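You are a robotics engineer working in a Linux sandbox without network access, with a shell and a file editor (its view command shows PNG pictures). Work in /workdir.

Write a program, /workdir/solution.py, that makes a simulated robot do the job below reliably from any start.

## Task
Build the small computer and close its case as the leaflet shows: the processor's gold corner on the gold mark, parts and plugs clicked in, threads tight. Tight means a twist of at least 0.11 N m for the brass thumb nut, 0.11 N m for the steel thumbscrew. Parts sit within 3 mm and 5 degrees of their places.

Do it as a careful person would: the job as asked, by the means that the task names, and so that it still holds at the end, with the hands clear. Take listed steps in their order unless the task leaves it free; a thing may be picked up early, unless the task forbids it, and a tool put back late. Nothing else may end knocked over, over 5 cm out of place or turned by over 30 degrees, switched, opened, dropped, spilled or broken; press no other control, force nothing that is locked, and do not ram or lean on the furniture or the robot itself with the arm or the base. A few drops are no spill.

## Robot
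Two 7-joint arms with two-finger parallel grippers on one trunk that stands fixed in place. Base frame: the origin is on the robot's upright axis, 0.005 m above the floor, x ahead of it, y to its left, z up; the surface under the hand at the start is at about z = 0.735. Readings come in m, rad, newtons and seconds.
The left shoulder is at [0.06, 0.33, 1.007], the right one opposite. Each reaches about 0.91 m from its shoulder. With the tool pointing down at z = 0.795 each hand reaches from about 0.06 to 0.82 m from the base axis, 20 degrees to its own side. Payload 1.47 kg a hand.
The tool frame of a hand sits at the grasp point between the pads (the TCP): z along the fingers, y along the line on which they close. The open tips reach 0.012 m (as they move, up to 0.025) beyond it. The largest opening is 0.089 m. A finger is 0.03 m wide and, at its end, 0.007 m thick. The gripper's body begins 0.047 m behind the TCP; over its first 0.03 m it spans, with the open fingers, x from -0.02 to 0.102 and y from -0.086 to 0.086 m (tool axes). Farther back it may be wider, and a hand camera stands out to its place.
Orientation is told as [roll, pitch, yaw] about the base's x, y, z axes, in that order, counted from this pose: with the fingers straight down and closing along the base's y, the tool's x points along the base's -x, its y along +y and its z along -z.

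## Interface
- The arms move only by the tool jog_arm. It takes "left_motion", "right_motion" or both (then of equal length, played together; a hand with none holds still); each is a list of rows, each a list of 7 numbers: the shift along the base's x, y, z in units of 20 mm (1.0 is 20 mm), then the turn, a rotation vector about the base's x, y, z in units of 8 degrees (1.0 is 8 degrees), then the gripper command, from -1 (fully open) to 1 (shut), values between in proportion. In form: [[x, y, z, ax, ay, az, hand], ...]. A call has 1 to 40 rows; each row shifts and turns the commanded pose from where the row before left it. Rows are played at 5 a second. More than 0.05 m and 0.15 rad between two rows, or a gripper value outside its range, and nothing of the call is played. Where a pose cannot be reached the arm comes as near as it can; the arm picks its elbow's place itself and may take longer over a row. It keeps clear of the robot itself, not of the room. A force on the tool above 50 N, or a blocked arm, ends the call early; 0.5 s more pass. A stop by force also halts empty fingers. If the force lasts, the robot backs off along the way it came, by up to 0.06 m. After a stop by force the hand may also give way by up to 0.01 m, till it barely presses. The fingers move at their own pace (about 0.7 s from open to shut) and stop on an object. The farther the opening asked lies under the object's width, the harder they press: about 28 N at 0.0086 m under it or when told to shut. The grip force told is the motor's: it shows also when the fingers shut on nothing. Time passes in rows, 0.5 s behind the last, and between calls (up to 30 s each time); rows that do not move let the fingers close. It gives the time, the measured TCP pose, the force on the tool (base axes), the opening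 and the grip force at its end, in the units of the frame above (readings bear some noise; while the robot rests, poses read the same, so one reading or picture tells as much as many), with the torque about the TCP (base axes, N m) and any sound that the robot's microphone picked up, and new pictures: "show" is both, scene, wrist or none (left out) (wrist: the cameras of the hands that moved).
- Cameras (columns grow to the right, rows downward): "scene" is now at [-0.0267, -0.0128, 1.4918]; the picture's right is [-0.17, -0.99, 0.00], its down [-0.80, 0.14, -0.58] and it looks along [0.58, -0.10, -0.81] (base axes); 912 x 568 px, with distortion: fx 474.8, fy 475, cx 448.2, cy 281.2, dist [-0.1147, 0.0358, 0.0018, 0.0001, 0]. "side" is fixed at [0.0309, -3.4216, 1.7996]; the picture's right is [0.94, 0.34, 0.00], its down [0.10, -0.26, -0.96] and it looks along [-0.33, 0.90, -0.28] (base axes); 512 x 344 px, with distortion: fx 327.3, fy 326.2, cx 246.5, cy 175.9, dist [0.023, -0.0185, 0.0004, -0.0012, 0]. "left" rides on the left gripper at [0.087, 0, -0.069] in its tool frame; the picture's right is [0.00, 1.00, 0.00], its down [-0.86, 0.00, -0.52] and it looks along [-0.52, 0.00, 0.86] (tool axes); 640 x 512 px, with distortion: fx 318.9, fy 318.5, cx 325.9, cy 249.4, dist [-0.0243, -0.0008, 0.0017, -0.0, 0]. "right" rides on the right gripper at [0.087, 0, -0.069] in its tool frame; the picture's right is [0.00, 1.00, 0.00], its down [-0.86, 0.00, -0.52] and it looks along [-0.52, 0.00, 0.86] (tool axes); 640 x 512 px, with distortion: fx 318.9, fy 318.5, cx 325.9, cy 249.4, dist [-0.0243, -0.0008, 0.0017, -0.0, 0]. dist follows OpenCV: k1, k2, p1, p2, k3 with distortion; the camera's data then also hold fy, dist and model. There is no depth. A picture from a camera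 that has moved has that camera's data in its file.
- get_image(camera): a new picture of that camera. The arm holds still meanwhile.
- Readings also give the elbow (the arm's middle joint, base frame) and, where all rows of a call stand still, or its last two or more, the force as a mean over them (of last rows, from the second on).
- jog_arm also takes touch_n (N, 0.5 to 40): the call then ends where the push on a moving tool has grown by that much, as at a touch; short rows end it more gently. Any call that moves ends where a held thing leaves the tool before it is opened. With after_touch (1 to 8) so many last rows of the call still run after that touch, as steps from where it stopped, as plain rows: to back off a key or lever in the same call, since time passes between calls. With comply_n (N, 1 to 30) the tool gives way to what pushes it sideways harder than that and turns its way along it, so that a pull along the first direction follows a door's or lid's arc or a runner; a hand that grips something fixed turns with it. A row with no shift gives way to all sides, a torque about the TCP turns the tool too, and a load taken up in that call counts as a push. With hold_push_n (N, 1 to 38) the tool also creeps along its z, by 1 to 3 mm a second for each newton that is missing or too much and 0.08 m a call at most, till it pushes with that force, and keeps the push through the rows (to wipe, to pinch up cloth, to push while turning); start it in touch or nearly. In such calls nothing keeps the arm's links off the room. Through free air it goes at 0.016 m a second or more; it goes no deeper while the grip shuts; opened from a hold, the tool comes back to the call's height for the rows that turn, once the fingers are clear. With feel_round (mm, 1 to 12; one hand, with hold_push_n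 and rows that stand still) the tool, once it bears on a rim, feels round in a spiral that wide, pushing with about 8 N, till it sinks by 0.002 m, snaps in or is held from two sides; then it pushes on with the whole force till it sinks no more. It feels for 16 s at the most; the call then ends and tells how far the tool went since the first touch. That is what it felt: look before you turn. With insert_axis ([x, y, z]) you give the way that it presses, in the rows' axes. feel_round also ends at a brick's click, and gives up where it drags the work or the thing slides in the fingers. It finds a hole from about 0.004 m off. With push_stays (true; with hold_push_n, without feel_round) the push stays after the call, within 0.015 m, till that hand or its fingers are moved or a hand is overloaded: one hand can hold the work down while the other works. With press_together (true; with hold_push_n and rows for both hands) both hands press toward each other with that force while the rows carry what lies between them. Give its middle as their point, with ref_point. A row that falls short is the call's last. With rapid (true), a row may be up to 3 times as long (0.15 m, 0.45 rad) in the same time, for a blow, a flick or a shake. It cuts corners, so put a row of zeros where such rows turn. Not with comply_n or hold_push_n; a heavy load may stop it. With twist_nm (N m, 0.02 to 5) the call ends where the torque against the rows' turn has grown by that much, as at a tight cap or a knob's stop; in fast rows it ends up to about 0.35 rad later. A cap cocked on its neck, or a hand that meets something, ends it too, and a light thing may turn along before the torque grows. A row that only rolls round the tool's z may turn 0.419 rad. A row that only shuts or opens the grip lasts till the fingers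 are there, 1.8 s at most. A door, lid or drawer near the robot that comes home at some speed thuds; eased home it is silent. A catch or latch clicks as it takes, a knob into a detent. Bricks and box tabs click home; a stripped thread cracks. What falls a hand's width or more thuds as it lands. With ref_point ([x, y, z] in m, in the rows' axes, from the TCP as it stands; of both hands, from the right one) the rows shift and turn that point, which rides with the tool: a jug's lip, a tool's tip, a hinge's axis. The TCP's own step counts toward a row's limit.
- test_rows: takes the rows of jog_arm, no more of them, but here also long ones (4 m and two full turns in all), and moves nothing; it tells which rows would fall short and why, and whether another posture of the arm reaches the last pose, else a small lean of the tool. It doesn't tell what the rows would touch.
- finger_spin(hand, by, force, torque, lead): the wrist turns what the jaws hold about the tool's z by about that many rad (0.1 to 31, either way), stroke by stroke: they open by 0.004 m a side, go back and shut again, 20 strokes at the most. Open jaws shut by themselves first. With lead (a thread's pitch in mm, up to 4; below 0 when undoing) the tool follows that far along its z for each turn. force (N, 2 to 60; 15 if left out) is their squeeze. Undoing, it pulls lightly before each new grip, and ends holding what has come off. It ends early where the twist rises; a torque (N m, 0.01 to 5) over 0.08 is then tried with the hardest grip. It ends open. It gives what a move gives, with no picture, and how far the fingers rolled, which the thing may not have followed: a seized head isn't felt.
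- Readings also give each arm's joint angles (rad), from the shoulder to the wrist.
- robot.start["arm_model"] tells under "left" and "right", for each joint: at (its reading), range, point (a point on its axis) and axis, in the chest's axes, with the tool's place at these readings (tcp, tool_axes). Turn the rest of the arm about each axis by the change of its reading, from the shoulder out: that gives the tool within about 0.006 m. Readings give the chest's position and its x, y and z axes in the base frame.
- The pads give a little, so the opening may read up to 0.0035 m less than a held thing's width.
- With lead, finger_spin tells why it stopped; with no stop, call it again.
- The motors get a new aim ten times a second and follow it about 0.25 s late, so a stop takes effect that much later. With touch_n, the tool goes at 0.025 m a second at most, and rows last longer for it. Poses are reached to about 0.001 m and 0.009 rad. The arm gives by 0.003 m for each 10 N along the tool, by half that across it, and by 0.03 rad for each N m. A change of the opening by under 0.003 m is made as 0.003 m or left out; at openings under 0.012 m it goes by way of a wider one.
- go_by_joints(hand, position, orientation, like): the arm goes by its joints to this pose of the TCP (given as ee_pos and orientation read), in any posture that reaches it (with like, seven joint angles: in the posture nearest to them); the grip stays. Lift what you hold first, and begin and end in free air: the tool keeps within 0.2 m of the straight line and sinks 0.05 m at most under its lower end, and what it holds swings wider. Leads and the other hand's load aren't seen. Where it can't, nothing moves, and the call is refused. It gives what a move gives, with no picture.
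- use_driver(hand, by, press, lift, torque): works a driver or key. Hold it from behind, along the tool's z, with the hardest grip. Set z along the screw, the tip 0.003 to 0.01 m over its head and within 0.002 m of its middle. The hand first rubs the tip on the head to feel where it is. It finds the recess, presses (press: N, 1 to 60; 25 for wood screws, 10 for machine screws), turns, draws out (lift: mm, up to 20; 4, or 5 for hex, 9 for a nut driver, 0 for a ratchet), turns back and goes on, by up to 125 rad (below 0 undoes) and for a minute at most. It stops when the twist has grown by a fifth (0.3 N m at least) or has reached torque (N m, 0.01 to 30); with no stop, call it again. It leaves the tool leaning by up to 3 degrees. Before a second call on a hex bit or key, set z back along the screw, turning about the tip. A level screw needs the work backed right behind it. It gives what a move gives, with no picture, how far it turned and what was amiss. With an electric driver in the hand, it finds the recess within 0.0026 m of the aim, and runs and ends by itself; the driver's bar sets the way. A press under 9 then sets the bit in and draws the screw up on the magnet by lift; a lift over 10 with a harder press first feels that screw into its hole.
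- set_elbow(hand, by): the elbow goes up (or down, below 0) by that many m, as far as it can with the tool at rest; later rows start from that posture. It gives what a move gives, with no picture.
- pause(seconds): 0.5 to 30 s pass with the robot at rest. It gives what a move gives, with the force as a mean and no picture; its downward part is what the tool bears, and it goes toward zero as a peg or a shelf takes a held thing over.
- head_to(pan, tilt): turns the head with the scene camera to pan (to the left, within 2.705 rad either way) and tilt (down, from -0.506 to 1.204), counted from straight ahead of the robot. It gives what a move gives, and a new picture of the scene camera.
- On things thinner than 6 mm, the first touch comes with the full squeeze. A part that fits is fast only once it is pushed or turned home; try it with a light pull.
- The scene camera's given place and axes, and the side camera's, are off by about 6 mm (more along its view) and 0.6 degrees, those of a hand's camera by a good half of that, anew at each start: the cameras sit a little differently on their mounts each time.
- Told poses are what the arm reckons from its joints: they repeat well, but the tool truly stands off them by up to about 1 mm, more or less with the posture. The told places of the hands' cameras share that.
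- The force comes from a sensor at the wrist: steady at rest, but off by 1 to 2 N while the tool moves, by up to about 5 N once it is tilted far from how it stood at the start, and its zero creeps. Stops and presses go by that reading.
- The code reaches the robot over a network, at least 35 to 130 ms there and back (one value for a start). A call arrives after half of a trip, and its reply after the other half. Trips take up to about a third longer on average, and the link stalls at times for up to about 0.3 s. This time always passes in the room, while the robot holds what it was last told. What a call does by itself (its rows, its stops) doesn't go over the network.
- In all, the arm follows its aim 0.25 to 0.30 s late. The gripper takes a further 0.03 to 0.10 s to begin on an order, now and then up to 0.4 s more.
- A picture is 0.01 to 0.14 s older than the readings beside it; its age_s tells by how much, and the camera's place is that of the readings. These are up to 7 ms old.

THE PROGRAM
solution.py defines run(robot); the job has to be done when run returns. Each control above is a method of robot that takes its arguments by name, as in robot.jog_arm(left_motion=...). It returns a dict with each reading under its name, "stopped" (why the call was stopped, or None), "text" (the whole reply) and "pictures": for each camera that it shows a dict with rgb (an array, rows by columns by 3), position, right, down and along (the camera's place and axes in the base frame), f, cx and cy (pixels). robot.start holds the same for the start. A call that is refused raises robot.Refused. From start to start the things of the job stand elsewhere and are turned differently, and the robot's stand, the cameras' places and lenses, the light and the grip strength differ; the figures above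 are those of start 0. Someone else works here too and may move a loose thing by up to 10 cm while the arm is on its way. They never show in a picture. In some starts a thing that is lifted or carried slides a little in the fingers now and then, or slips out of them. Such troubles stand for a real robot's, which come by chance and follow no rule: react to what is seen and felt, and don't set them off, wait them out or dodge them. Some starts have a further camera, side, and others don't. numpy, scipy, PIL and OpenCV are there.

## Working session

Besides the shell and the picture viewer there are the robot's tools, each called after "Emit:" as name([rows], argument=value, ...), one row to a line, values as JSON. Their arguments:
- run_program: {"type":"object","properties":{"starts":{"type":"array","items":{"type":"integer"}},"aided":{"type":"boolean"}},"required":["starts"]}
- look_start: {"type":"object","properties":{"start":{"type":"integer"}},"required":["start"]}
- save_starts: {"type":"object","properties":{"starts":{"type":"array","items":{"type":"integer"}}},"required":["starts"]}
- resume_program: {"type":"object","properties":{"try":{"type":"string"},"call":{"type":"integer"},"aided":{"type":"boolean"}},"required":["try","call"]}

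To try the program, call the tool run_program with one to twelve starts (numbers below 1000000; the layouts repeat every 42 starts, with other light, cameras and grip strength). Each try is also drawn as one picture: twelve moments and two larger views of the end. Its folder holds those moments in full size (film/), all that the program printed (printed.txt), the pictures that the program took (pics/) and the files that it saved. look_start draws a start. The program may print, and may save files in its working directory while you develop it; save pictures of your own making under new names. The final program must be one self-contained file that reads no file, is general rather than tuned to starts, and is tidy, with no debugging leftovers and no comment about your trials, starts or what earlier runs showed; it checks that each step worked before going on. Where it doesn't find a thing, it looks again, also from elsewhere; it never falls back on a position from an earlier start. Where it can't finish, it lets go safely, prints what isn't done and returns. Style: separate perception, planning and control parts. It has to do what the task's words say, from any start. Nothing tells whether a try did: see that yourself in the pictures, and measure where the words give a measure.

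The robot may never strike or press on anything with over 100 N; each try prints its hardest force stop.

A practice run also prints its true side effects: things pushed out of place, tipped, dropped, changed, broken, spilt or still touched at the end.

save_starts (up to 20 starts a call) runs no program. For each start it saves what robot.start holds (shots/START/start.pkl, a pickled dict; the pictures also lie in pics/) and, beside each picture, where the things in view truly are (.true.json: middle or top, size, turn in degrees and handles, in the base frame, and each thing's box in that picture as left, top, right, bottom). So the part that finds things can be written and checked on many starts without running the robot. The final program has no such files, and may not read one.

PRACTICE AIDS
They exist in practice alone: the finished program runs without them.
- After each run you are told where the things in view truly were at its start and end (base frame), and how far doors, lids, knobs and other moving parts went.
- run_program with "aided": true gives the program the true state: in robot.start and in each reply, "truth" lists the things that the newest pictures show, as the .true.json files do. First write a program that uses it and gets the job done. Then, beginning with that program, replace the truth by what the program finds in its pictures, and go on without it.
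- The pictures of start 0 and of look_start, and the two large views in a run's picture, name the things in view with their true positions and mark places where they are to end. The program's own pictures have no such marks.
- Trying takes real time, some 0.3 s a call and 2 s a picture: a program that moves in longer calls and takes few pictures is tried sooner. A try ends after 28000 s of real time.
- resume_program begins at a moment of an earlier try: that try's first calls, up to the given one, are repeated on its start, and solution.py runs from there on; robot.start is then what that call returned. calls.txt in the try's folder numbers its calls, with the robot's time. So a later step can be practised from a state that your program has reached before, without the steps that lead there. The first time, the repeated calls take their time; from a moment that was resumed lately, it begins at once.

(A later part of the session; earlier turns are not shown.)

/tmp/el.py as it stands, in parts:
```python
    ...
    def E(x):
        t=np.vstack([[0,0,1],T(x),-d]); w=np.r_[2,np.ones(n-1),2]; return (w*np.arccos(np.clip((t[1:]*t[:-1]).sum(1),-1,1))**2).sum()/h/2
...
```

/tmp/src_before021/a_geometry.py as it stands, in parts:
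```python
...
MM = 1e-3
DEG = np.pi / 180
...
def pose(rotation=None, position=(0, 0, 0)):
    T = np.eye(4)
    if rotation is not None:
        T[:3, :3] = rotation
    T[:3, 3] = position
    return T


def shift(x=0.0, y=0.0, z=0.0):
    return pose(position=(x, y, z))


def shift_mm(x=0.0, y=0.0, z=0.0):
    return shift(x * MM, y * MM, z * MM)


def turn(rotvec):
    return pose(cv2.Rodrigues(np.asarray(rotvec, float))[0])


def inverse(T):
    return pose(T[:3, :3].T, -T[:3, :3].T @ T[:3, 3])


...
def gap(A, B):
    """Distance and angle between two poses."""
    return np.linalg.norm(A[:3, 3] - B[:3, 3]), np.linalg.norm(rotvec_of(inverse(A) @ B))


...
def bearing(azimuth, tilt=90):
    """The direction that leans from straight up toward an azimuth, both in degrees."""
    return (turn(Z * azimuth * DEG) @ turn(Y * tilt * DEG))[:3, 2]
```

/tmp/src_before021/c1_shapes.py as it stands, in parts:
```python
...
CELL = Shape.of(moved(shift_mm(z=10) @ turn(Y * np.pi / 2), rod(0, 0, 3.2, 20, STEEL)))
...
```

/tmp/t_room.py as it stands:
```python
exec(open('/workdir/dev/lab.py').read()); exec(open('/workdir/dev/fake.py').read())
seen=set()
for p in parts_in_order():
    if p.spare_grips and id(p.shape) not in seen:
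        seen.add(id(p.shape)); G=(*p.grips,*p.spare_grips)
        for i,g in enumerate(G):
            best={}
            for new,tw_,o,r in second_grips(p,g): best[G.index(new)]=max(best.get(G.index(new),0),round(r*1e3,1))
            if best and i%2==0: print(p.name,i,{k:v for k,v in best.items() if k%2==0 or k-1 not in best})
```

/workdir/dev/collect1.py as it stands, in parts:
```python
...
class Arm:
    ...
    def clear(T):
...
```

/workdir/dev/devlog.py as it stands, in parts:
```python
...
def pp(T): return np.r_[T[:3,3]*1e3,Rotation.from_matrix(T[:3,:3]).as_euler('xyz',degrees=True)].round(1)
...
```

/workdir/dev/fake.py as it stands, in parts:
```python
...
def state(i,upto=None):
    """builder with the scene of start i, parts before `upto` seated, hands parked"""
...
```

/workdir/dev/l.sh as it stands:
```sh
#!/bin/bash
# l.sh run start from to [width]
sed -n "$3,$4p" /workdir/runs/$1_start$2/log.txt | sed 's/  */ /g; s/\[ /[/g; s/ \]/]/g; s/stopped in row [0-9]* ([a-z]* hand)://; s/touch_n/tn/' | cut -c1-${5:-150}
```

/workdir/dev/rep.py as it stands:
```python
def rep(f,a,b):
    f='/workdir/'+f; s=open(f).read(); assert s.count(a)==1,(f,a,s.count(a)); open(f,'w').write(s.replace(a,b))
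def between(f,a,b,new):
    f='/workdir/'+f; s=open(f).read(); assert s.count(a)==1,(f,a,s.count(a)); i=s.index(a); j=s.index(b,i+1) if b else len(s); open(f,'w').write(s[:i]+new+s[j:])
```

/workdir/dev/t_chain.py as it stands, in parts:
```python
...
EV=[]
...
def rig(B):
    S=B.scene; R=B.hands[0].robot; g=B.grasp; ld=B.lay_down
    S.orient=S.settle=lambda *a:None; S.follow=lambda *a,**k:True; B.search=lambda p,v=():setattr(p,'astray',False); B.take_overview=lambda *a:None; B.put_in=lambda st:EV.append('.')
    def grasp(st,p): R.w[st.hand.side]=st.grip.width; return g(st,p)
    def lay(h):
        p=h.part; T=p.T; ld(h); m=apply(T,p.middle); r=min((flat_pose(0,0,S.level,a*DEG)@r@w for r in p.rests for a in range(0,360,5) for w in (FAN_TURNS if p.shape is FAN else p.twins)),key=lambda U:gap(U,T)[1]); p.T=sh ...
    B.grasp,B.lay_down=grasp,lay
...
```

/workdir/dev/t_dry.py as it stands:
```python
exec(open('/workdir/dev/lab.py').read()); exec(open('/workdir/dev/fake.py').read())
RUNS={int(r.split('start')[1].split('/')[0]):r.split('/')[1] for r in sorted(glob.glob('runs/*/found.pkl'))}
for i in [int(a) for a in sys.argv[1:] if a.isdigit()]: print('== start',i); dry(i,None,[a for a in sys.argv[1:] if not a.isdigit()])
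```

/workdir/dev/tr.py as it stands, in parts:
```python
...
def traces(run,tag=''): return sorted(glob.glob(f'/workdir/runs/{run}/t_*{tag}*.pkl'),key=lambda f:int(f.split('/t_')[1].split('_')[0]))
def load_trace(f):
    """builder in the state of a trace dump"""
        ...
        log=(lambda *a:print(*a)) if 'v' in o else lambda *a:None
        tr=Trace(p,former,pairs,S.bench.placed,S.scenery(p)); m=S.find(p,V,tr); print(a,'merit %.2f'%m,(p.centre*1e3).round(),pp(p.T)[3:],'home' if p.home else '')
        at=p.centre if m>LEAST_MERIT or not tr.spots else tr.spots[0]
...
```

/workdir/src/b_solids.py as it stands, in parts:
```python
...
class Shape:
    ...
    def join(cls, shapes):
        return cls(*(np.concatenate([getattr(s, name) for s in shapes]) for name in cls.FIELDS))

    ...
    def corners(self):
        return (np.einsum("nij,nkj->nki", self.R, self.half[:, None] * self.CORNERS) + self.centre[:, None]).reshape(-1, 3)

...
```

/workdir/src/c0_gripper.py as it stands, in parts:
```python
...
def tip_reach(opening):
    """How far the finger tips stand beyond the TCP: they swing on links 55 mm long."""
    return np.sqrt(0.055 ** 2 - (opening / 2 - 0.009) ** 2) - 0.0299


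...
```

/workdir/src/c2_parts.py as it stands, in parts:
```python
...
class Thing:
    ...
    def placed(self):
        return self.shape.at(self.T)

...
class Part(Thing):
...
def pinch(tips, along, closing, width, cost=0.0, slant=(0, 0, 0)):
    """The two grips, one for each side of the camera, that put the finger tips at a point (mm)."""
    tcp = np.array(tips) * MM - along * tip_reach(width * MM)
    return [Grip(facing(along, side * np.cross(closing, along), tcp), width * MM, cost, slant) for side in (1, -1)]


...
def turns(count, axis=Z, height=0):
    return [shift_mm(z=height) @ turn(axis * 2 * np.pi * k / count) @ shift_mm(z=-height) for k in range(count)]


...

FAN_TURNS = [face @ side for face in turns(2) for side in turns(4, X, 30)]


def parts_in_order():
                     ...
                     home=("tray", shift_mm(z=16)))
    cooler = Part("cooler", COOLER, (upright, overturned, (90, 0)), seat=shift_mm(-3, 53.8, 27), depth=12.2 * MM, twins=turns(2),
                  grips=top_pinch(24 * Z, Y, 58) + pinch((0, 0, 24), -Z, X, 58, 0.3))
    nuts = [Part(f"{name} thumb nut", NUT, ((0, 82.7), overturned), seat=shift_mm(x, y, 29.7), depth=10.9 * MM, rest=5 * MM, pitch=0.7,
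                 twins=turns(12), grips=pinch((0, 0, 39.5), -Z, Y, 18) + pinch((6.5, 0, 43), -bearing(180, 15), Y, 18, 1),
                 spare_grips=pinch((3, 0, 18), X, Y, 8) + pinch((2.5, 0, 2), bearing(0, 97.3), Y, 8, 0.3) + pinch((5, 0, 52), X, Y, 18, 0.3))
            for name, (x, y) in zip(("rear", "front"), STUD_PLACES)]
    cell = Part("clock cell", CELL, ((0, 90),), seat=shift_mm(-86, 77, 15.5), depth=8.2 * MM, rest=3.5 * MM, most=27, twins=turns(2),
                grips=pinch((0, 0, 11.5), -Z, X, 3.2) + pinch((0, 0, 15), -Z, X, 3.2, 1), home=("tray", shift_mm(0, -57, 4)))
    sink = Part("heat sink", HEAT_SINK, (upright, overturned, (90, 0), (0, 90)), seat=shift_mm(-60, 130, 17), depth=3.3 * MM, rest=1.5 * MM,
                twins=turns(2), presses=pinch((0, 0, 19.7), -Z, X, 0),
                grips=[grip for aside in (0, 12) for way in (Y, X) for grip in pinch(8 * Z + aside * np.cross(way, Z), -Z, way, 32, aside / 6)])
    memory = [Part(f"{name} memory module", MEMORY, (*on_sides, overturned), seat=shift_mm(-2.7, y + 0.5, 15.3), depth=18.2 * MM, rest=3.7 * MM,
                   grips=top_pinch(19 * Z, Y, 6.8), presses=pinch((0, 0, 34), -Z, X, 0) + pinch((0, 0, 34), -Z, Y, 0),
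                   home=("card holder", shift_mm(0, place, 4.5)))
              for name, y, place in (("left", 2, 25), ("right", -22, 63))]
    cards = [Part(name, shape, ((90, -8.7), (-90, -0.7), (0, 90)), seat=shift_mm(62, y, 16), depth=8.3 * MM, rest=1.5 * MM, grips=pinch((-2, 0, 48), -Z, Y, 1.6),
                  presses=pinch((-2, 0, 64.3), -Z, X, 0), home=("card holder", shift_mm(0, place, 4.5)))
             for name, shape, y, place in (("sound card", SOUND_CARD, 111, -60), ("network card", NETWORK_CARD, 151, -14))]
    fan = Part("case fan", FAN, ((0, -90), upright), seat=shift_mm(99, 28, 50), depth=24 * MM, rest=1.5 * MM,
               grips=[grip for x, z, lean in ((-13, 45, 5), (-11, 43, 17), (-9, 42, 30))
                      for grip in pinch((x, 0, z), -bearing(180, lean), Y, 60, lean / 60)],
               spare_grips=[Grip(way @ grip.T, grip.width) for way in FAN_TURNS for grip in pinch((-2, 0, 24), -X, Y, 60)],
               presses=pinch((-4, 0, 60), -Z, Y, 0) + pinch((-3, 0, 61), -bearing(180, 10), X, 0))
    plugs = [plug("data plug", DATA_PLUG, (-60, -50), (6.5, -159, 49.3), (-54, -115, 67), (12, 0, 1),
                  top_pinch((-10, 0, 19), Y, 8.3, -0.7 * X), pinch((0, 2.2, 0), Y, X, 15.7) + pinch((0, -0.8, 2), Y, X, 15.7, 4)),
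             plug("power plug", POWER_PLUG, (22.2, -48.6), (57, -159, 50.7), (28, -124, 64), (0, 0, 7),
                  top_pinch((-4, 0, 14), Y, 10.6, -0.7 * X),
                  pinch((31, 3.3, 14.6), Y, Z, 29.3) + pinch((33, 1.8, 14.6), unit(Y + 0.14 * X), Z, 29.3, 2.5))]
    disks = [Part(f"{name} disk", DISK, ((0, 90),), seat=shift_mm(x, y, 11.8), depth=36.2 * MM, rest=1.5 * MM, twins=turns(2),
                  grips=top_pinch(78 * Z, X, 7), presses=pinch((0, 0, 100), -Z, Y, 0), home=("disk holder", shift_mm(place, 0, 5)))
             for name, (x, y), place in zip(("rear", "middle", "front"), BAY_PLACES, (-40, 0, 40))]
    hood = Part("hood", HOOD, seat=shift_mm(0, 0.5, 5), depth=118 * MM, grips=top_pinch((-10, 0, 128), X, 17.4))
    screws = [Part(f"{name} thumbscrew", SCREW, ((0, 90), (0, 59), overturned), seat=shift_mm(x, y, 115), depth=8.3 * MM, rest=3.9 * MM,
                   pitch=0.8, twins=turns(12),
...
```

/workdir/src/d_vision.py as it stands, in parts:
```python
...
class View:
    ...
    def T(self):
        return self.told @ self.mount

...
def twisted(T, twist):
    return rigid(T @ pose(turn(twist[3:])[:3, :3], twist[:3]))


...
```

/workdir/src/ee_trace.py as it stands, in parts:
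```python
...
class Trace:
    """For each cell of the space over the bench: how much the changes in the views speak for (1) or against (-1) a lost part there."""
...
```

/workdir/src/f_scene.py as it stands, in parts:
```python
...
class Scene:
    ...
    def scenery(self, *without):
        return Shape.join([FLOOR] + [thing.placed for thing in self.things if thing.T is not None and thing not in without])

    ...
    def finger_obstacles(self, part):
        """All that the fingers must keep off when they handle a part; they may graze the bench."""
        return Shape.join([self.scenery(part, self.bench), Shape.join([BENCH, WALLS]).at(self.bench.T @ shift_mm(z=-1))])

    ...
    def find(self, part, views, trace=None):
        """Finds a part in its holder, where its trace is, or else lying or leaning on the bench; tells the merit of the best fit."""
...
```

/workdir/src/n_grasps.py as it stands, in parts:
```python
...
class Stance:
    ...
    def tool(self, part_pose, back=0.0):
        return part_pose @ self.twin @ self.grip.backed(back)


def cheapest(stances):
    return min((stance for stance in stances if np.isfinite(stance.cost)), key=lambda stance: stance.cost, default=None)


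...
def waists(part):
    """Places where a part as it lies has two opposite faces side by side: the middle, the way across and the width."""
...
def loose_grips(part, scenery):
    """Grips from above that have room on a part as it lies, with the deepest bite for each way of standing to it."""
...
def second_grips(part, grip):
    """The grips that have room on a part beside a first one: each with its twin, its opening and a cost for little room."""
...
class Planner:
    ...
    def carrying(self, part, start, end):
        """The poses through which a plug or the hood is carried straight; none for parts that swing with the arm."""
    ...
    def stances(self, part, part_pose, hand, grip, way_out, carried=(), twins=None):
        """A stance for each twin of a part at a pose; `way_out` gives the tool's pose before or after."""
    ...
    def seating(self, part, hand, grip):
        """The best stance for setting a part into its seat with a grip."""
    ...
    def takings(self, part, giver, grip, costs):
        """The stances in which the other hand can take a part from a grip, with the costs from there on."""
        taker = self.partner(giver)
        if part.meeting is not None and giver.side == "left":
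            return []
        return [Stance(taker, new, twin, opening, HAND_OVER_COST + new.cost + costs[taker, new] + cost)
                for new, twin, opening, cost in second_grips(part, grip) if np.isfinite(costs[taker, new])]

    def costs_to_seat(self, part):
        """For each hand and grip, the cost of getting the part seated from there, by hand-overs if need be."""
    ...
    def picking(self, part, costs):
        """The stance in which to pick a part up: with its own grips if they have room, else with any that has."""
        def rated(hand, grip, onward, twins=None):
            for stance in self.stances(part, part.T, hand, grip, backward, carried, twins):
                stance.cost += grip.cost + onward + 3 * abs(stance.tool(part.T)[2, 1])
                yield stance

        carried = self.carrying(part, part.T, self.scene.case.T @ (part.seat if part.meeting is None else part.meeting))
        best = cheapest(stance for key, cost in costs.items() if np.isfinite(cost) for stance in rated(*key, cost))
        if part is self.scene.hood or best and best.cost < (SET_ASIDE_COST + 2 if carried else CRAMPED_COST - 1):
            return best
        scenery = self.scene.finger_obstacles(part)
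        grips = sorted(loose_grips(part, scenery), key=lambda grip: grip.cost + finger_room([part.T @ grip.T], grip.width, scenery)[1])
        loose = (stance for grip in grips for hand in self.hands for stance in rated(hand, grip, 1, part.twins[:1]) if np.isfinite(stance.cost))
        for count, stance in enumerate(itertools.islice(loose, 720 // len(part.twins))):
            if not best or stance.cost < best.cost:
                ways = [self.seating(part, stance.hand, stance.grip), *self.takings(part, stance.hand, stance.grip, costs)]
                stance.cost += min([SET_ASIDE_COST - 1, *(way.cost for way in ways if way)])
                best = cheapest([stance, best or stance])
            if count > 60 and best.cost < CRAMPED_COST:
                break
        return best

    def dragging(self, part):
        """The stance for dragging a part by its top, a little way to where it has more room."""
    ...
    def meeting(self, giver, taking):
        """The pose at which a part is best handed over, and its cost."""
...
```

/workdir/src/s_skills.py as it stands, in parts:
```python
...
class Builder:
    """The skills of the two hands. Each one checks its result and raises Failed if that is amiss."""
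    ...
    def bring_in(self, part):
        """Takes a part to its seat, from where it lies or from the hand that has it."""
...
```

```bash
cd /workdir && cat > dev/t_plug.py <<'EOF'
# t_plug.py name spread from to: chains for perturbed plug poses
import sys; A=sys.argv[1:]; sys.argv=['x','0','0']
exec(open('/workdir/dev/t_chain.py').read())
rnd=np.random.default_rng(0); C=[]; l0=log
def log(*a):
    l0(*a)
    if 'hand over' in str(a[0]): EV.append(a[2].split()[-1][:3])
    if 'pick' in str(a[0]): EV.append(str(a[2]))
for i in range(int(A[2]),int(A[3])):
    B,S,P,p=state(i,A[0]); rig(B); k=float(A[1])
    def lay(h,ld=Builder.lay_down): T=shift(z=-0.008)@p.T; ld(B,h); p.T=T
    B.lay_down=lay
    if k:
        d=rnd.normal(size=6)*k*np.array([2*MM,2*MM,0,2*DEG,0,3*DEG]); F=shift(*p.centre)@pose(S.case.T[:3,:3]); p.T=twisted(F,d)@inverse(F)@p.T; p.home=None
    EV.clear(); t=time.time()
    try: B.bring_in(p)
    except Failed as e: EV.append('!'+str(e)[:30])
    print('%d:'%i+''.join(EV),'%.0fs'%(time.time()-t),end=' | ',flush=True)
print()
EOF
export OMP_NUM_THREADS=1; (python dev/t_plug.py power 0 0 32; python dev/t_plug.py power 1 0 16) > /tmp/a.txt 2>&1 & python dev/t_plug.py data 1 0 16; wait; cat /tmp/a.txt
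```

```text
0:R6>0.5. 2s | 1:R8>0.9. 2s | 2:R6>0.9. 2s | 3:R7>0.7. 1s | 4:R6>0.6. 2s | 5:R7>0.5. 1s | 6:R6>0.8. 2s | 0:R6>1.2. 1s | 1:R6>1.0. 1s | 2:R2!the fingers have no room to ta 6s | 3:R6>1.1. 1s | 4:R6>1.2. 1s | 5:R6>1.1. 0s | 6:R6>1.2. 1s | 7:R6>1.1. 1s | 8:R6>0.9. 1s | 9:R9>1.0. 1s | 10:R6>1.0. 1s | 11:R6>1.2. 1s | 12:R6>1.2. 1s | 13:R3!the fingers have no room to ta 6s | 14:R6>1.1. 1s | 15:R6>0.9. 0s | 16:R1!the fingers have no room to ta 6s | 17:R3!the fingers have no room to ta 6s | 18:R6>1.0. 1s | 19:R3!the fingers have no room to ta 4s | 20:R6>1.1. 1s | 21:R5!the fingers have no room to ta 6s | 22:R6>1.3. 1s | 23:R6>1.1. 1s | 24:R6>1.1. 1s | 25:R6>1.0. 1s | 26:R6>1.0. 1s | 27:R6>1.0. 1s | 28:R6>1.2. 1s | 29:R5!the fingers have no room to ta 5s | 30:R6>1.0. 1s | 31:R6>1.1. 1s | 
0:R6>1.2. 1s | 1:R9>0.8. 1s | 2:R2n!the fingers have no room to ta 7s | 3:R6>1.1. 1s | 4:R9>0.9. 1s | 5:R6>1.1. 0s | 6:R6>1.2. 1s | 7:R9>0.9. 1s | Traceback (most recent call last):
  File "/workdir/dev/t_plug.py", line 16, in <module>
    try: B.bring_in(p)
         ~~~~~~~~~~^^^
  File "/workdir/src/s_skills.py", line 572, in bring_in
    self.hand_over(hand, costs)
    ~~~~~~~~~~~~~~^^^^^^^^^^^^^
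  File "/workdir/src/s_skills.py", line 358, in hand_over
    self.set_aside(giver)
    ~~~~~~~~~~~~~~^^^^^^^
  File "/workdir/src/s_skills.py", line 281, in set_aside
    way = planner.carrying(part, part.T, case @ part.meeting) * (gap(part.T, case @ part.berth)[0] > 0.03)
          ~~~~~~~~~~~~~~~~~~~~~~~~~~~~~~~~~~~~~~~~~~~~~~~~~~~~^~~~~~~~~~~~~~~~~~~~~~~~~~~~~~~~~~~~~~~~~~~~
TypeError: can't multiply sequence by non-int of type 'numpy.bool'Traceback (most recent call last):
  File "/workdir/dev/t_plug.py", line 16, in <module>
    try: B.bring_in(p)
         ~~~~~~~~~~^^^
  File "/workdir/src/s_skills.py", line 572, in bring_in
    self.hand_over(hand, costs)
    ~~~~~~~~~~~~~~^^^^^^^^^^^^^
  File "/workdir/src/s_skills.py", line 358, in hand_over
    self.set_aside(giver)
    ~~~~~~~~~~~~~~^^^^^^^
  File "/workdir/src/s_skills.py", line 281, in set_aside
    way = planner.carrying(part, part.T, case @ part.meeting) * (gap(part.T, case @ part.berth)[0] > 0.03)
          ~~~~~~~~~~~~~~~~~~~~~~~~~~~~~~~~~~~~~~~~~~~~~~~~~~~~^~~~~~~~~~~~~~~~~~~~~~~~~~~~~~~~~~~~~~~~~~~~
TypeError: can't multiply sequence by non-int of type 'numpy.bool'
```

```bash
cd /workdir && export OMP_NUM_THREADS=1; python - <<'EOF'
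exec(open('/workdir/dev/rep.py').read())
rep('src/s_skills.py','''            way = planner.carrying(part, part.T, case @ part.meeting) * (gap(part.T, case @ part.berth)[0] > 0.03)
''','''            way = planner.carrying(part, part.T, case @ part.meeting) if gap(part.T, case @ part.berth)[0] > 0.03 else []
''')
EOF
cat > /tmp/t_meet.py <<'EOF'
exec(open('/workdir/dev/lab.py').read()); exec(open('/workdir/dev/fake.py').read())
src=open('/tmp/el.py').read().split("for L in")[0]; E={}; exec(src,E)
log=lambda *a:None
ST=[state(i,'power') for i in (2,13,16,17,19,21,29)]
for c in ((16,-115,67,55),(16,-115,61,55),(20,-115,61,55),(24,-115,61,55),(16,-121,61,55),(20,-120,61,55),(24,-120,61,50),(28,-124,62,48),(24,-124,61,45),(20,-115,62,60)):
    out=[]
    for B,S,P,p in ST:
        p.meeting=shift_mm(*c[:3])@turn(X*-c[3]*DEG); costs=P.costs_to_seat(p); R=B.hands[1]
        R.part,R.grip=p,p.spare_grips[0]; tk=P.takings(p,R,R.grip,costs); m=min([P.meeting(R,t)[1]+t.cost for t in tk],default=np.inf); R.part=None
        st=cheapest(P.stances(p,p.T,R,R.grip,backward,P.carrying(p,p.T,S.case.T@p.meeting)))
        out.append('%.1f/%.1f'%(m,st.cost if st else np.inf))
    print(c,E['force'](*c,np.array([53.3,-75,25.]),90,37)*2,*out,flush=True)
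EOF
python /tmp/t_meet.py
```

```text
(16, -115, 67, 55) [ 2.3 -2.4 -5. ] 6.4/inf 6.4/inf 6.1/inf 6.5/inf 6.5/2.6 6.3/inf 6.3/inf
(16, -115, 61, 55) [ 0.5 -2.3 -1.9] 6.6/inf 6.7/inf 6.3/inf 6.7/inf 6.8/2.6 6.5/inf 6.5/inf
(20, -115, 61, 55) [-0.1 -2.4 -1. ] 6.6/inf 6.7/inf 6.4/inf 6.7/inf 6.8/2.6 6.7/inf 6.5/inf
(24, -115, 61, 55) [-0.6 -2.5 -0.3] 6.6/inf 6.7/inf 6.4/inf 6.7/inf 6.7/2.6 6.7/inf 6.5/inf
(16, -121, 61, 55) [ 0.7 -2.  -1.9] 6.5/inf 6.6/inf 6.3/inf 6.6/inf 6.7/3.1 6.5/inf 6.4/inf
(20, -120, 61, 55) [ 0.  -2.2 -1.1] 6.5/inf 6.6/inf 6.3/inf 6.6/inf 6.7/3.1 6.6/inf 6.5/inf
(24, -120, 61, 50) [ 0.2 -2.1 -1.9] 6.5/inf 6.4/inf 6.0/inf 6.4/inf 6.5/inf 6.2/inf 6.2/inf
(28, -124, 62, 48) [ 0.5 -1.8 -2.5] 6.6/inf 6.2/inf 5.9/inf 6.3/inf 6.5/inf 6.0/inf 6.0/inf
(24, -124, 61, 45) [ 1.4 -1.3 -4.3] 6.9/inf 6.3/inf 6.0/inf 6.4/inf 6.5/inf 6.0/inf 6.1/inf
(20, -115, 62, 60) [-0.6 -2.4 -0.1] inf/inf inf/inf 7.9/inf inf/inf inf/2.6 9.1/inf inf/inf
```

```bash
cd /workdir && export OMP_NUM_THREADS=1; sed -i 's/(28, -124, 64), (0, 0, 7)/(20, -115, 62), (2, 0, 7)/' src/c2_parts.py; sed -i 's/def lay(h,ld=Builder.lay_down): T=shift(z=-0.008)@p.T; ld(B,h); p.T=T/def lay(h,ld=Builder.lay_down): q=h.part; T=shift(z=-0.008)@q.T; ld(B,h); q.T=T/' dev/t_plug.py; (python dev/t_plug.py power 0 0 32; python dev/t_plug.py power 1 0 16) > /tmp/a.txt 2>&1 & python dev/t_plug.py data 1 0 24; wait; cat /tmp/a.txt
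```

```text
0:R6>0.5. 2s | 1:R8>0.9. 2s | 2:R6>0.9. 2s | 3:R7>0.7. 1s | 4:R6>0.6. 2s | 5:R7>0.5. 1s | 6:R6>0.8. 2s | 7:R10_R6>0.6. 14s | 8:R8>0.4. 1s | 9:R6>0.7. 2s | 10:R6>0.6. 2s | 11:R9>0.8. 2s | 12:R9>0.7. 2s | 13:R6>0.7. 2s | 14:R6>0.6. 2s | 15:R6>0.6. 2s | 16:R6>0.9. 2s | 17:R6>1.0. 2s | 18:R6>0.5. 1s | 19:R6>1.1. 2s | 20:R6>0.6. 2s | 21:R6>0.6. 2s | 22:R6>0.5. 2s | 23:R6>0.7. 2s | 
0:R6>1.4. 1s | 1:R6>1.3. 1s | 2:R2R6>1.0. 5s | 3:R6>1.2. 1s | 4:R6>1.3. 1s | 5:R6>1.2. 0s | 6:R6>1.4. 1s | 7:R6>1.6. 1s | 8:R6>1.1. 1s | 9:R9>1.1. 1s | 10:R6>1.1. 1s | 11:R6>1.4. 1s | 12:R6>1.4. 1s | 13:R3R6>1.2. 5s | 14:R6>1.2. 1s | 15:R6>1.0. 0s | 16:R1R6>1.1. 5s | 17:R3R6>1.2. 5s | 18:R6>1.3. 1s | 19:R6>1.3. 1s | 20:R6>1.2. 1s | 21:R5R6>1.6. 6s | 22:R6>1.4. 1s | 23:R6>1.2. 1s | 24:R6>1.2. 1s | 25:R6>1.3. 1s | 26:R6>1.1. 1s | 27:R6>1.1. 1s | 28:R6>1.3. 1s | 29:R5R6>1.2. 5s | 30:R6>1.1. 1s | 31:R6>1.4. 1s | 
0:R6>1.4. 1s | 1:R9>1.2. 1s | 2:R2R6>1.2. 6s | 3:R6>1.2. 1s | 4:R9>1.0. 1s | 5:R6>1.2. 1s | 6:R6>1.4. 1s | 7:R9>1.3. 1s | 8:R10_R6>1.1. 16s | 9:R9>1.1. 1s | 10:R6>1.1. 1s | 11:R10_R6>1.4. 17s | 12:R9>1.3. 1s | 13:R3R9>1.0. 6s | 14:R6>1.2. 1s | 15:R9>1.0. 0s | 
```

```bash
cd /workdir && export OMP_NUM_THREADS=1; dev/l.sh 021 9 985 996 170 | grep -v " go_"; dev/l.sh 021 29 1673 1684 170| grep -v " go_"; cat > dev/t_drag.py <<'EOF'
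import sys; A=sys.argv[1:]; sys.argv=['x']
exec(open('/workdir/dev/tr.py').read())
log=lambda *a:None
for a in A[1:]:
    s,tag,n=a.split(':'); f=traces(f'{A[0]}_start{s}',tag)[int(n)]; B,S,p,V,pairs,former=load_trace(f); P=B.planner; p.misses.clear()
    m=S.find(p,V,Trace(p,former,pairs,S.bench.placed,S.scenery(p))); t=time.time(); st=P.picking(p,P.costs_to_seat(p)); t1=time.time(); d=P.dragging(p)
    print(a,os.path.basename(f)[:5],'merit %.2f'%m,pp(p.T),'pick',st and '%.1f'%st.cost,'%.0fs'%(t1-t),'drag',d and (d.hand.side,pp(d.tool(p.T)),((d.later[0]-d.tool(p.T))[:3,3]*1e3).round()),'%.0fs'%(time.time()-t1),flush=True)
EOF
python dev/t_drag.py 021 2:left-mem:-4 13:left-mem:1 8:rear-disk:-4 13:middle-disk:1 > /tmp/a.txt 2>&1 & python dev/t_drag.py 021 17:cell:-4 29:proc:1 13:network:1 13:sound:1 12:cell:2; wait; cat /tmp/a.txt
```

```text
 pick right 1 cost 0.45 width 17.4 open 35.3 [656.8 -428.9 883. 180. -0. 40.4]
 #839 t=1386.3 R jog p [400. -430.3 1130.1] err [0. -0.3 0.1] F [1.3 0.8 0.] w 34.8 
 follow hood near 0.90 far 0.90 c 0.84 n 1041 moved [-0.45 -0.28 -0.39 -0.07 0.02 -0.08]
 #843 t=1392.4 R jog p [656. -429.4 917.1] err [-0.4 -0.3 -0.5] F [1.2 0.6 -0.2] w 34.8 
 #844 t=1395.0 R jog {'tn': 6} p [656.2 -429.6 882.4] err [-0.2 -0.5 -0.2] F [1.3 0.5 0.1] w 34.8 
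 #845 t=1396.0 R jog p [656.2 -429.6 882.5] err [-0.2 -0.5 -0.1] F [1.6 0.7 0.1] w 17.7 
 #846 t=1397.2 R jog {'tn': 14} p [656.2 -429.3 893.1] err [-0.2 -0.2 0.5] F [1.2 0.5 -4.7] w 17.7 
 #847 t=1399.9 R jog p [615.1 -415.6 1023.6] err [13.1 38.3 128.6] F [1.2 0.4 0.] w 0.0  the held thing left the tool {'heard': 'thud'}
FAILED <run_path>.Failed: it slipped out of the fingers
 #848 t=1402.6 R jog p [614.8 -415.6 1073.] err [-0.3 0. -0.6] F [1.3 0.5 -0.3] w 0.0 
 pick right 5 cost 0.41 width 17.4 open 35.3 [652.4 -193.9 888.2 -180. -21.8 -1.]
 #1453 t=2221.4 R jog p [400.1 -430.2 1129.9] err [0.1 -0.2 -0.1] F [-0.6 -0.6 -0.6] w 34.8 
 follow hood near 0.95 far 0.95 c 0.79 n 1107 moved [0.31 0.27 0.24 0.02 -0.01 0.03]
 #1457 t=2226.9 R jog p [640.2 -193.1 921.7] err [0.5 0.4 0.8] F [-2.2 -0.9 -0.2] w 34.8 
 #1458 t=2229.5 R jog {'tn': 6} p [652.1 -193.2 888.] err [-0.6 0.5 -0.4] F [-2.2 -0.8 -0.5] w 34.8 
 #1459 t=2230.6 R jog p [652. -193.3 888.1] err [-0.7 0.4 -0.3] F [-2.7 -1. 0.] w 17.9 
 #1460 t=2231.8 R jog {'tn': 14} p [652.2 -193.2 898.7] err [-0.5 0.5 0.3] F [-2.3 0. -5.] w 17.9 
 #1461 t=2233.3 R jog p [633.8 -196. 976.7] err [28.1 61. 76.1] F [-2.2 -0.1 -0.6] w 0.0  the held thing left the tool 
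FAILED <run_path>.Failed: it slipped out of the fingers
 #1462 t=2236.1 R jog p [633.4 -195.9 1026.8] err [-0.4 0.1 0.1] F [-1.7 -0.1 -0.4] w 0.0 
17:cell:-4 t_101 merit 1.11 [318.   19.7 738.8 -22.9  78.3   7.2] pick 13.9 2s drag None 2s
29:proc:1 t_072 merit 1.04 [365.  239.7 743.4 -28.1   0.4 -82.5] pick None 1s drag ('left', array([372.2, 240.6, 772.6, 180. ,  21.8,   7.5]), array([-6., 45.,  0.])) 0s
13:network:1 t_713 merit 0.23 [529.9 473.9 751.9   0.    0.   13.2] pick 0.1 0s drag None 0s
13:sound:1 t_178 merit 0.72 [560.2 357.1 756.2  90.   -8.7  10.5] pick 11.7 5s drag ('left', array([568.2, 320. , 781.5, 180. ,   0. , 123. ]), array([-11.,  17.,   0.])) 0s
12:cell:2 t_138 merit 1.35 [ 415.8 -227.1  735.6 -173.3   90.     0. ] pick 12.4 1s drag ('left', array([ 405.9, -226. ,  761.5, -180. ,    0. ,   83.3]), array([20., -2.,  0.])) 0s
2:left-mem:-4 t_479 merit 0.90 [ 670.9  291.   761.1 -105.     0.4   13. ] pick None 1s drag ('left', array([634.8, 299.6, 784.8, 180. ,   0. ,  -9.5]), array([44., -7.,  0.])) 0s
13:left-mem:1 t_065 merit 1.00 [528.5 518.6 765.5 119.2   0.   13.1] pick None 1s drag ('left', array([531.8, 504.1, 785.4, 180. ,   0. , -76.9]), array([44., 10.,  0.])) 0s
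8:rear-disk:-4 t_120 merit 0.70 [754.6 332.5 756.  -86.7  75.9 -99.6] pick None 1s drag ('left', array([ 775.5,  322. ,  784.3,  180. ,   21.8, -125.3]), array([ 37., -26.,   0.])) 1s
<sys>:0: UserWarning: Gimbal lock detected. Setting third angle to zero since it is not possible to uniquely determine all angles.
13:middle-disk:1 t_109 merit 0.97 [325.4 394.3 751.2 135.9  90.    0. ] pick None 1s drag ('left', array([289.6, 359.5, 779.1, 180. ,   0. , -23.4]), array([-41.,  18.,   0.])) 0s/workdir/src/n_grasps.py:251: RuntimeWarning: invalid value encountered in multiply
  tops = [place + Z * (1 - placed.cast(place + Z, -Z[None])[0][0]) for place in places]
<sys>:0: UserWarning: Gimbal lock detected. Setting third angle to zero since it is not possible to uniquely determine all angles.
```

```bash
cd /workdir && export OMP_NUM_THREADS=1; sed -i 's/place + Z \* (1 - placed.cast(place + Z, -Z\[None\])\[0\]\[0\]) for/place + Z * (1 - min(2, *placed.cast(place + Z, -Z[None])[0])) for/' src/n_grasps.py; cat > /tmp/t_dbg.py <<'EOF'
import sys; A=sys.argv[1:]; sys.argv=['x']
exec(open('/workdir/dev/tr.py').read())
log=lambda *a:None
for a in A[1:]:
    s,tag,n=a.split(':'); f=traces(f'{A[0]}_start{s}',tag)[int(n)]; B,S,p,V,pairs,former=load_trace(f); P=B.planner; p.misses.clear()
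    m=S.find(p,V,Trace(p,former,pairs,S.bench.placed,S.scenery(p))); costs=P.costs_to_seat(p); print(a,'low',(p.placed.corners()[:,2].min()-S.level)*1e3,{(h.side[0],p.grips.index(g)):round(c,1) for (h,g),c in costs.items() if np.isfinite(c)})
    print([((m*1e3).round().tolist(),c.round(1).tolist(),round(w*1e3)) for m,c,w in waists(p)])
    G=list(loose_grips(p,S.finger_obstacles(p))); print(len(G)); k=0
    for g in G[::2]:
        sg=second_grips(p,g)
        if sg and k<14: k+=1; print(pp(g.T@shift(z=tip_reach(g.width))),g.width,'%.1f'%g.cost,'room cost %.1f'%min(x[3] for x in sg),[(lambda s:s and round(s.cost,1))(cheapest(P.stances(p,p.T,h,g,backward,(),p.twins[:1]))) for h in B.hands])
EOF
python /tmp/t_dbg.py 021 13:sound:1 12:cell:2 2>&1 | grep -v Gimbal
```

```text
13:sound:1 low -0.09223885517295471 {('l', 0): 0.1, ('l', 1): 0.1}
[([42.0, -7.0, 36.0], [1.0, 0.0, 0.0], 19), ([15.0, -2.0, 36.0], [1.0, 0.0, 0.0], 73), ([42.0, -7.0, 22.0], [1.0, 0.0, 0.0], 19), ([42.0, -7.0, 50.0], [1.0, 0.0, 0.0], 19), ([42.0, -7.0, 36.0], [0.0, 0.0, 1.0], 40), ([42.0, -2.0, 36.0], [0.0, 0.0, 1.0], 40), ([-0.0, -0.0, 32.0], [0.0, 0.0, 1.0], 64), ([-36.0, 0.0, 36.0], [0.0, 0.0, 1.0], 56), ([35.0, 0.0, 36.0], [0.0, 0.0, 1.0], 56), ([42.0, -7.0, 42.0], [1.0, 0.0, 0.0], 19), ([42.0, -5.0, 42.0], [1.0, 0.0, 0.0], 19), ([42.0, -7.0, 18.0], [1.0, 0.0, 0.0], 19), ([51.0, -7.0, 66.0], [1.0, 0.0, 0.0], 1), ([51.0, -7.0, 42.0], [0.0, 0.0, 1.0], 68), ([51.0, -5.0, 42.0], [0.0, 0.0, 1.0], 68)]
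75
[-36.6  -2.5  36.4 -90.    0.  171.3] 0.055799999999999995 2.3 room cost 4.1 [0.4, None]
[-48.4  -0.7  36.4 -90.    0.  171.3] 0.055799999999999995 2.3 room cost -0.2 [0.3, None]
[-48.2   2.3  36.4 -90.    0.  157.3] 0.055799999999999995 2.6 room cost -0.2 [0.4, None]
[  35.7   -1.4   36.4  -90.     0.  -164.5] 0.055799999999999995 3.5 room cost 1.8 [0.7, None]
[  47.9    1.3   36.4  -90.     0.  -155.7] 0.055799999999999995 2.7 room cost -0.2 [0.8, None]
[ 49.9 -14.9  42.   90.    0.   -8.7] 0.068 1.9 room cost -0.2 [0.3, None]
[ 38.  -13.1  42.   90.    0.   -8.7] 0.068 2.5 room cost -0.2 [0.4, None]
[ 51.5 -11.   42.   90.    0.    5.3] 0.068 2.5 room cost -0.2 [None, None]
[ 49.6 -10.7  42.   90.    0.  -22.7] 0.068 2.5 room cost -0.2 [0.8, None]
[ 36.9  -9.7  42.   90.    0.  -22.7] 0.068 2.8 room cost -0.2 [0.3, None]
[ 36.7  -7.2  42.  -90.    0.  147.1] 0.068 3.0 room cost -0.2 [0.4, None]
[ 50.2 -12.6  42.   90.    0.   -8.7] 0.068 1.9 room cost -0.2 [0.3, None]
[ 38.4 -10.8  42.   90.    0.   -8.7] 0.068 2.5 room cost -0.2 [0.4, None]
[ 52.2 -12.7  42.   90.    0.    5.3] 0.068 2.1 room cost -0.2 [None, None]
12:cell:2 low 0.06856510148589567 {('l', 0): 0.0, ('l', 1): 0.0, ('l', 2): 0.1, ('l', 3): 0.1, ('r', 0): 0.0, ('r', 1): 0.0, ('r', 2): 0.1, ('r', 3): 0.1}
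[([-1.0, -0.0, 10.0], [0.0, 1.0, 0.0], 20), ([-1.0, -0.0, 10.0], [-0.0, 1.0, 0.2], 20), ([-1.0, -0.0, 10.0], [-0.0, 0.9, 0.4], 20), ([-1.0, 0.0, 10.0], [-0.0, 0.5, 0.9], 20), ([-1.0, 0.0, 10.0], [-0.0, 0.0, 1.0], 20)]
7
```

```bash
cd /workdir && export OMP_NUM_THREADS=1; cat > /tmp/t_one.py <<'EOF'
exec(open('/workdir/dev/lab.py').read()); exec(open('/workdir/dev/fake.py').read())
log=lambda *a:None
for name in sys.argv[1:]:
    out=[]
    for i in range(32):
        if i==23: continue
        B,S,P,p=state(i,name.replace('_',' '))
        ok=''.join(h.side[0] for h in B.hands if any((s:=P.seating(p,h,g)) and s.cost<6 for g in p.grips)); out.append(ok or '-')
    print(name,collections.Counter(out),flush=True)
EOF
python /tmp/t_one.py proc cooler cell sink left_mem right_mem > /tmp/a.txt & python /tmp/t_one.py sound network fan rear_disk middle_disk front_disk; wait; cat /tmp/a.txt
```

```text
sound Counter({'lr': 20, 'l': 9, '-': 2})
network Counter({'l': 18, 'lr': 12, '-': 1})
fan Counter({'lr': 31})
rear_disk Counter({'lr': 30, 'r': 1})
middle_disk Counter({'lr': 31})
front_disk Counter({'lr': 31})
proc Counter({'lr': 31})
cooler Counter({'lr': 31})
cell Counter({'lr': 31})
sink Counter({'lr': 30, 'l': 1})
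left_mem Counter({'lr': 31})
right_mem Counter({'lr': 31})
```

```bash
cd /workdir && export OMP_NUM_THREADS=1; cat > /tmp/t_one2.py <<'EOF'
exec(open('/workdir/dev/lab.py').read()); exec(open('/workdir/dev/fake.py').read())
log=lambda *a:None
for name in ('sound','network'):
    for i in range(32):
        if i==23: continue
        B,S,P,p=state(i,name)
        c=[(lambda s:s.cost if s else np.inf)(P.seating(p,h,g)) for h in B.hands for g in p.grips]
        if min(c)>1: print(name,i,np.array(c),pp(S.case.T)[[0,1,5]])
EOF
python /tmp/t_one2.py
```

```text
sound 8 [inf inf inf inf] [639.   -9.7 -14. ]
sound 14 [inf inf inf inf] [593.9 -71.5 -14.4]
network 8 [inf inf inf inf] [639.   -9.7 -14. ]
```

```bash
cd /workdir && export OMP_NUM_THREADS=1; cat > /tmp/e3.py <<'EOF'
exec(open('/workdir/dev/rep.py').read())
f='src/c2_parts.py'
between(f,'    cards = [Part(','             for name, shape, y, place in','''    cards = [Part(name, shape, ((90, -8.7), (-90, -0.7), (0, 90)), seat=shift_mm(62, y, 16), depth=8.3 * MM, rest=1.5 * MM,
                  grips=[grip for x, z, lean in ((-2, 48, 0), (0, 49, 14), (2, 50, 25))
                         for grip in pinch((x, 0, z), -bearing(180, lean), Y, 1.6, lean / 10)],
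                  spare_grips=pinch((-30, 0, 30), X, Y, 1.6, 0.5),
                  presses=pinch((-2, 0, 64.3), -Z, X, 0), home=("card holder", shift_mm(0, place, 4.5)))
''')
rep(f,'''pinch((0, 0, 15), -Z, X, 3.2, 1), home=("tray", shift_mm(0, -57, 4)))''','''pinch((0, 0, 15), -Z, X, 3.2, 1),
                spare_grips=pinch((1.6, 0, -2), X, Y, 20, 1), home=("tray", shift_mm(0, -57, 4)))''')
rep(f,'''FAN_TURNS = [face @ side for face in turns(2) for side in turns(4, X, 30)]
''','''FAN_TURNS = [face @ side for face in turns(2) for side in turns(4, X, 30)]
CELL_TURNS = [face @ side for face in turns(2) for side in turns(12, X, 10)]
''')
f='src/n_grasps.py'
rep(f,'''        best = cheapest(stance for key, cost in costs.items() if np.isfinite(cost) for stance in rated(*key, cost))
''','''        twins = CELL_TURNS if part.shape is CELL and not part.home else part.twins
        best = cheapest(stance for key, cost in costs.items() if np.isfinite(cost) for stance in rated(*key, cost, twins))
''')
rep(f,"def rated(hand, grip, onward, twins=None):","def rated(hand, grip, onward, twins):")
EOF
python /tmp/e3.py; grep -n "^CELL" src/c1_shapes.py; python /tmp/t_room.py | grep "cell\|card"; python dev/t_drag.py 021 13:sound:1 12:cell:2 8:sound:1 2>&1 | grep -v Gimbal; (timeout 500 python dev/t_chain.py 1 4 sound cell sink > /tmp/a.txt 2>&1 &  timeout 500 python dev/t_chain.py 1 4 network left_mem proc cooler; wait; cat /tmp/a.txt)
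```

```text
97:CELL = Shape.of(moved(shift_mm(z=10) @ turn(Y * np.pi / 2), rod(0, 0, 3.2, 20, STEEL)))
clock cell 2 {4: 1878.2}
clock cell 4 {2: 1856.1}
sound card 0 {6: 0}
sound card 2 {6: 0}
sound card 6 {0: 0, 2: 0}
network card 0 {6: 0}
network card 2 {6: 0}
network card 6 {0: 0, 2: 0}
13:sound:1 t_178 merit 0.72 [560.2 357.1 756.2  90.   -8.7  10.5] pick 7.5 5s drag ('left', array([568.2, 320. , 781.5, 180. ,   0. , 123. ]), array([-11.,  17.,   0.])) 0s
12:cell:2 t_138 merit 1.35 [ 415.8 -227.1  735.6 -173.3   90.     0. ] pick 7.2 0s drag ('left', array([ 405.9, -226. ,  761.5, -180. ,    0. ,   83.3]), array([20., -2.,  0.])) 0s
8:sound:1 t_258 merit 1.24 [707.2 266.3 747.2  90.   -8.7  -7. ] pick 9.3 7s drag ('left', array([703.7, 228.4, 772.5, 180. ,   0. ,  15.5]), array([-19.,  -5.,   0.])) 1s
network (90, -8.7) 15:R>. 16:L>. 7:R>. 9:R>. (6s)
network (-90, -0.7) 0:R>. 4:R>. 4:L>. 10:R>. (5s)
network (0, 90) 30:L>. 26:L>. 10:L>. 26:L>. (1s)
left mem (90, 0) 15:L>. 16:L>. 12:L>. 2:L>. (4s)
left mem (-90, 0) 18:L>. 12:L>. 17:R>. 2:L>. (4s)
left mem (180, 0) 28:L>. 9:L>. 28:L>. 29:L>. (6s)
proc (0, 0) 15:R. 16:L. 22:L. 28:L. (2s)
proc (180, 0) 24:L>. 20:L>. 25:L>. 30:L>. (4s)
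cooler (0, 0) 15:L. 16:L. 12:L. 2:L. (1s)
cooler (180, 0) 2:R>. 24:L>. 5:L>. 4:L>. (7s)
cooler (90, 0) 27:L. 15:L. 9:L. 1:L>. (4s)
sound (90, -8.7) 15:R>. 16:L>. 7:L>. 9:R>. (5s)
sound (-90, -0.7) 0:R>. 4:R>. 4:L>. 10:R>. (5s)
sound (0, 90) 30:L>. 26:L>. 10:L>. 26:L>. (1s)
cell (0, 90) 15:L>. 16:L>. 14:R>. 25:L>. (3s)
sink (0, 0) 15:L. 16:L. 11:L. 19:R. (1s)
sink (180, 0) 8:L>. 4:L>. 26:R>. 11:L>. (8s)
sink (90, 0) 21:R>. 25:R>. 31:L>. 30:L>. (6s)
sink (0, 90) 9:R>. 11:L>. 31:L>. 7:L>. (7s)
```

```bash
cd /workdir; ls; wc -l src/*; cat build.sh; cat dev/dry.sh; cat dev/full.py; df -h /workdir | tail -1; free -g
```

```text
build.sh
dev
known
old
pics
runs
shots
solution.py
src
start0
   116 src/a_geometry.py
   153 src/b_solids.py
    34 src/c0_gripper.py
   102 src/c1_shapes.py
   156 src/c2_parts.py
   212 src/d_vision.py
   166 src/e_detect.py
    86 src/ee_trace.py
   268 src/f_scene.py
    90 src/k_kinematics.py
   131 src/m_paths.py
   344 src/n_grasps.py
   158 src/r_hand.py
   589 src/s_skills.py
    29 src/t_job.py
  2634 total
#!/bin/bash
# usage: build.sh [dev-main.py] ; FINAL=1 strips #DEV lines
cd /workdir
python3 - "$@" <<'P'
import sys,glob,os
parts=[open(f).read().rstrip('\n') for f in sorted(glob.glob('src/*.py'))]
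if os.environ.get('FINAL'):
    text='\n'.join(l for l in '\n\n\n'.join(parts).split('\n') if not l.endswith('#DEV'))+'\n'
else:
    text='\n\n\n'.join(parts+[open(f).read() for f in ['dev/devlog.py']+sys.argv[1:]])
open('solution.py','w').write(text); compile(text,'solution.py','exec')
P
#!/bin/bash
cd /workdir; export OMP_NUM_THREADS=1 OPENBLAS_NUM_THREADS=1
python3 dev/t_dry.py "$@" 2>&1 | tee /tmp/dry_$1.out | grep -vE "^      #|over seat|down\?|clicked|pressed|started|centre by|RESULT|watch $|FELT|top at|cpu" | sed 's/\[[^]]*\]//g' | tr -d '\n' | sed 's/PART/\n/g; s/== /\n==/g; s/  */ /g' | grep -E "==|pick|FAILED|GAVEUP" | cut -c1-${W:-400}
def _wrap():
    N=int(os.getcwd().split('start')[-1]); sv,ins=Builder.survey,Builder.install
    def survey(B):
        sv(B); M={h.side:h.mount for h in B.hands}; F=[t.T for t in B.scene.things]
        pickle.dump((M,B.scene.case.T),open('cal.pkl','wb')); pickle.dump(F,open('found.pkl','wb'))
        pickle.dump((M,F),open('known.pkl','wb')); pickle.dump({k:v for k,v in B.hands[0].robot.start.items() if k!='pictures'},open('known_start.pkl','wb'))
    def install(B,part):
        TAG[0]=part.name.replace(' ','-'); log('PART',part.name,'cpu %.0f'%time.process_time()); return ins(B,part)
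    Builder.survey,Builder.install=survey,install
_wrap()
/dev/vda        252G   14G   68G  18% /
               total        used        free      shared  buff/cache   available
Mem:               3           0           2           0           1           3
Swap:              0           0           0
```

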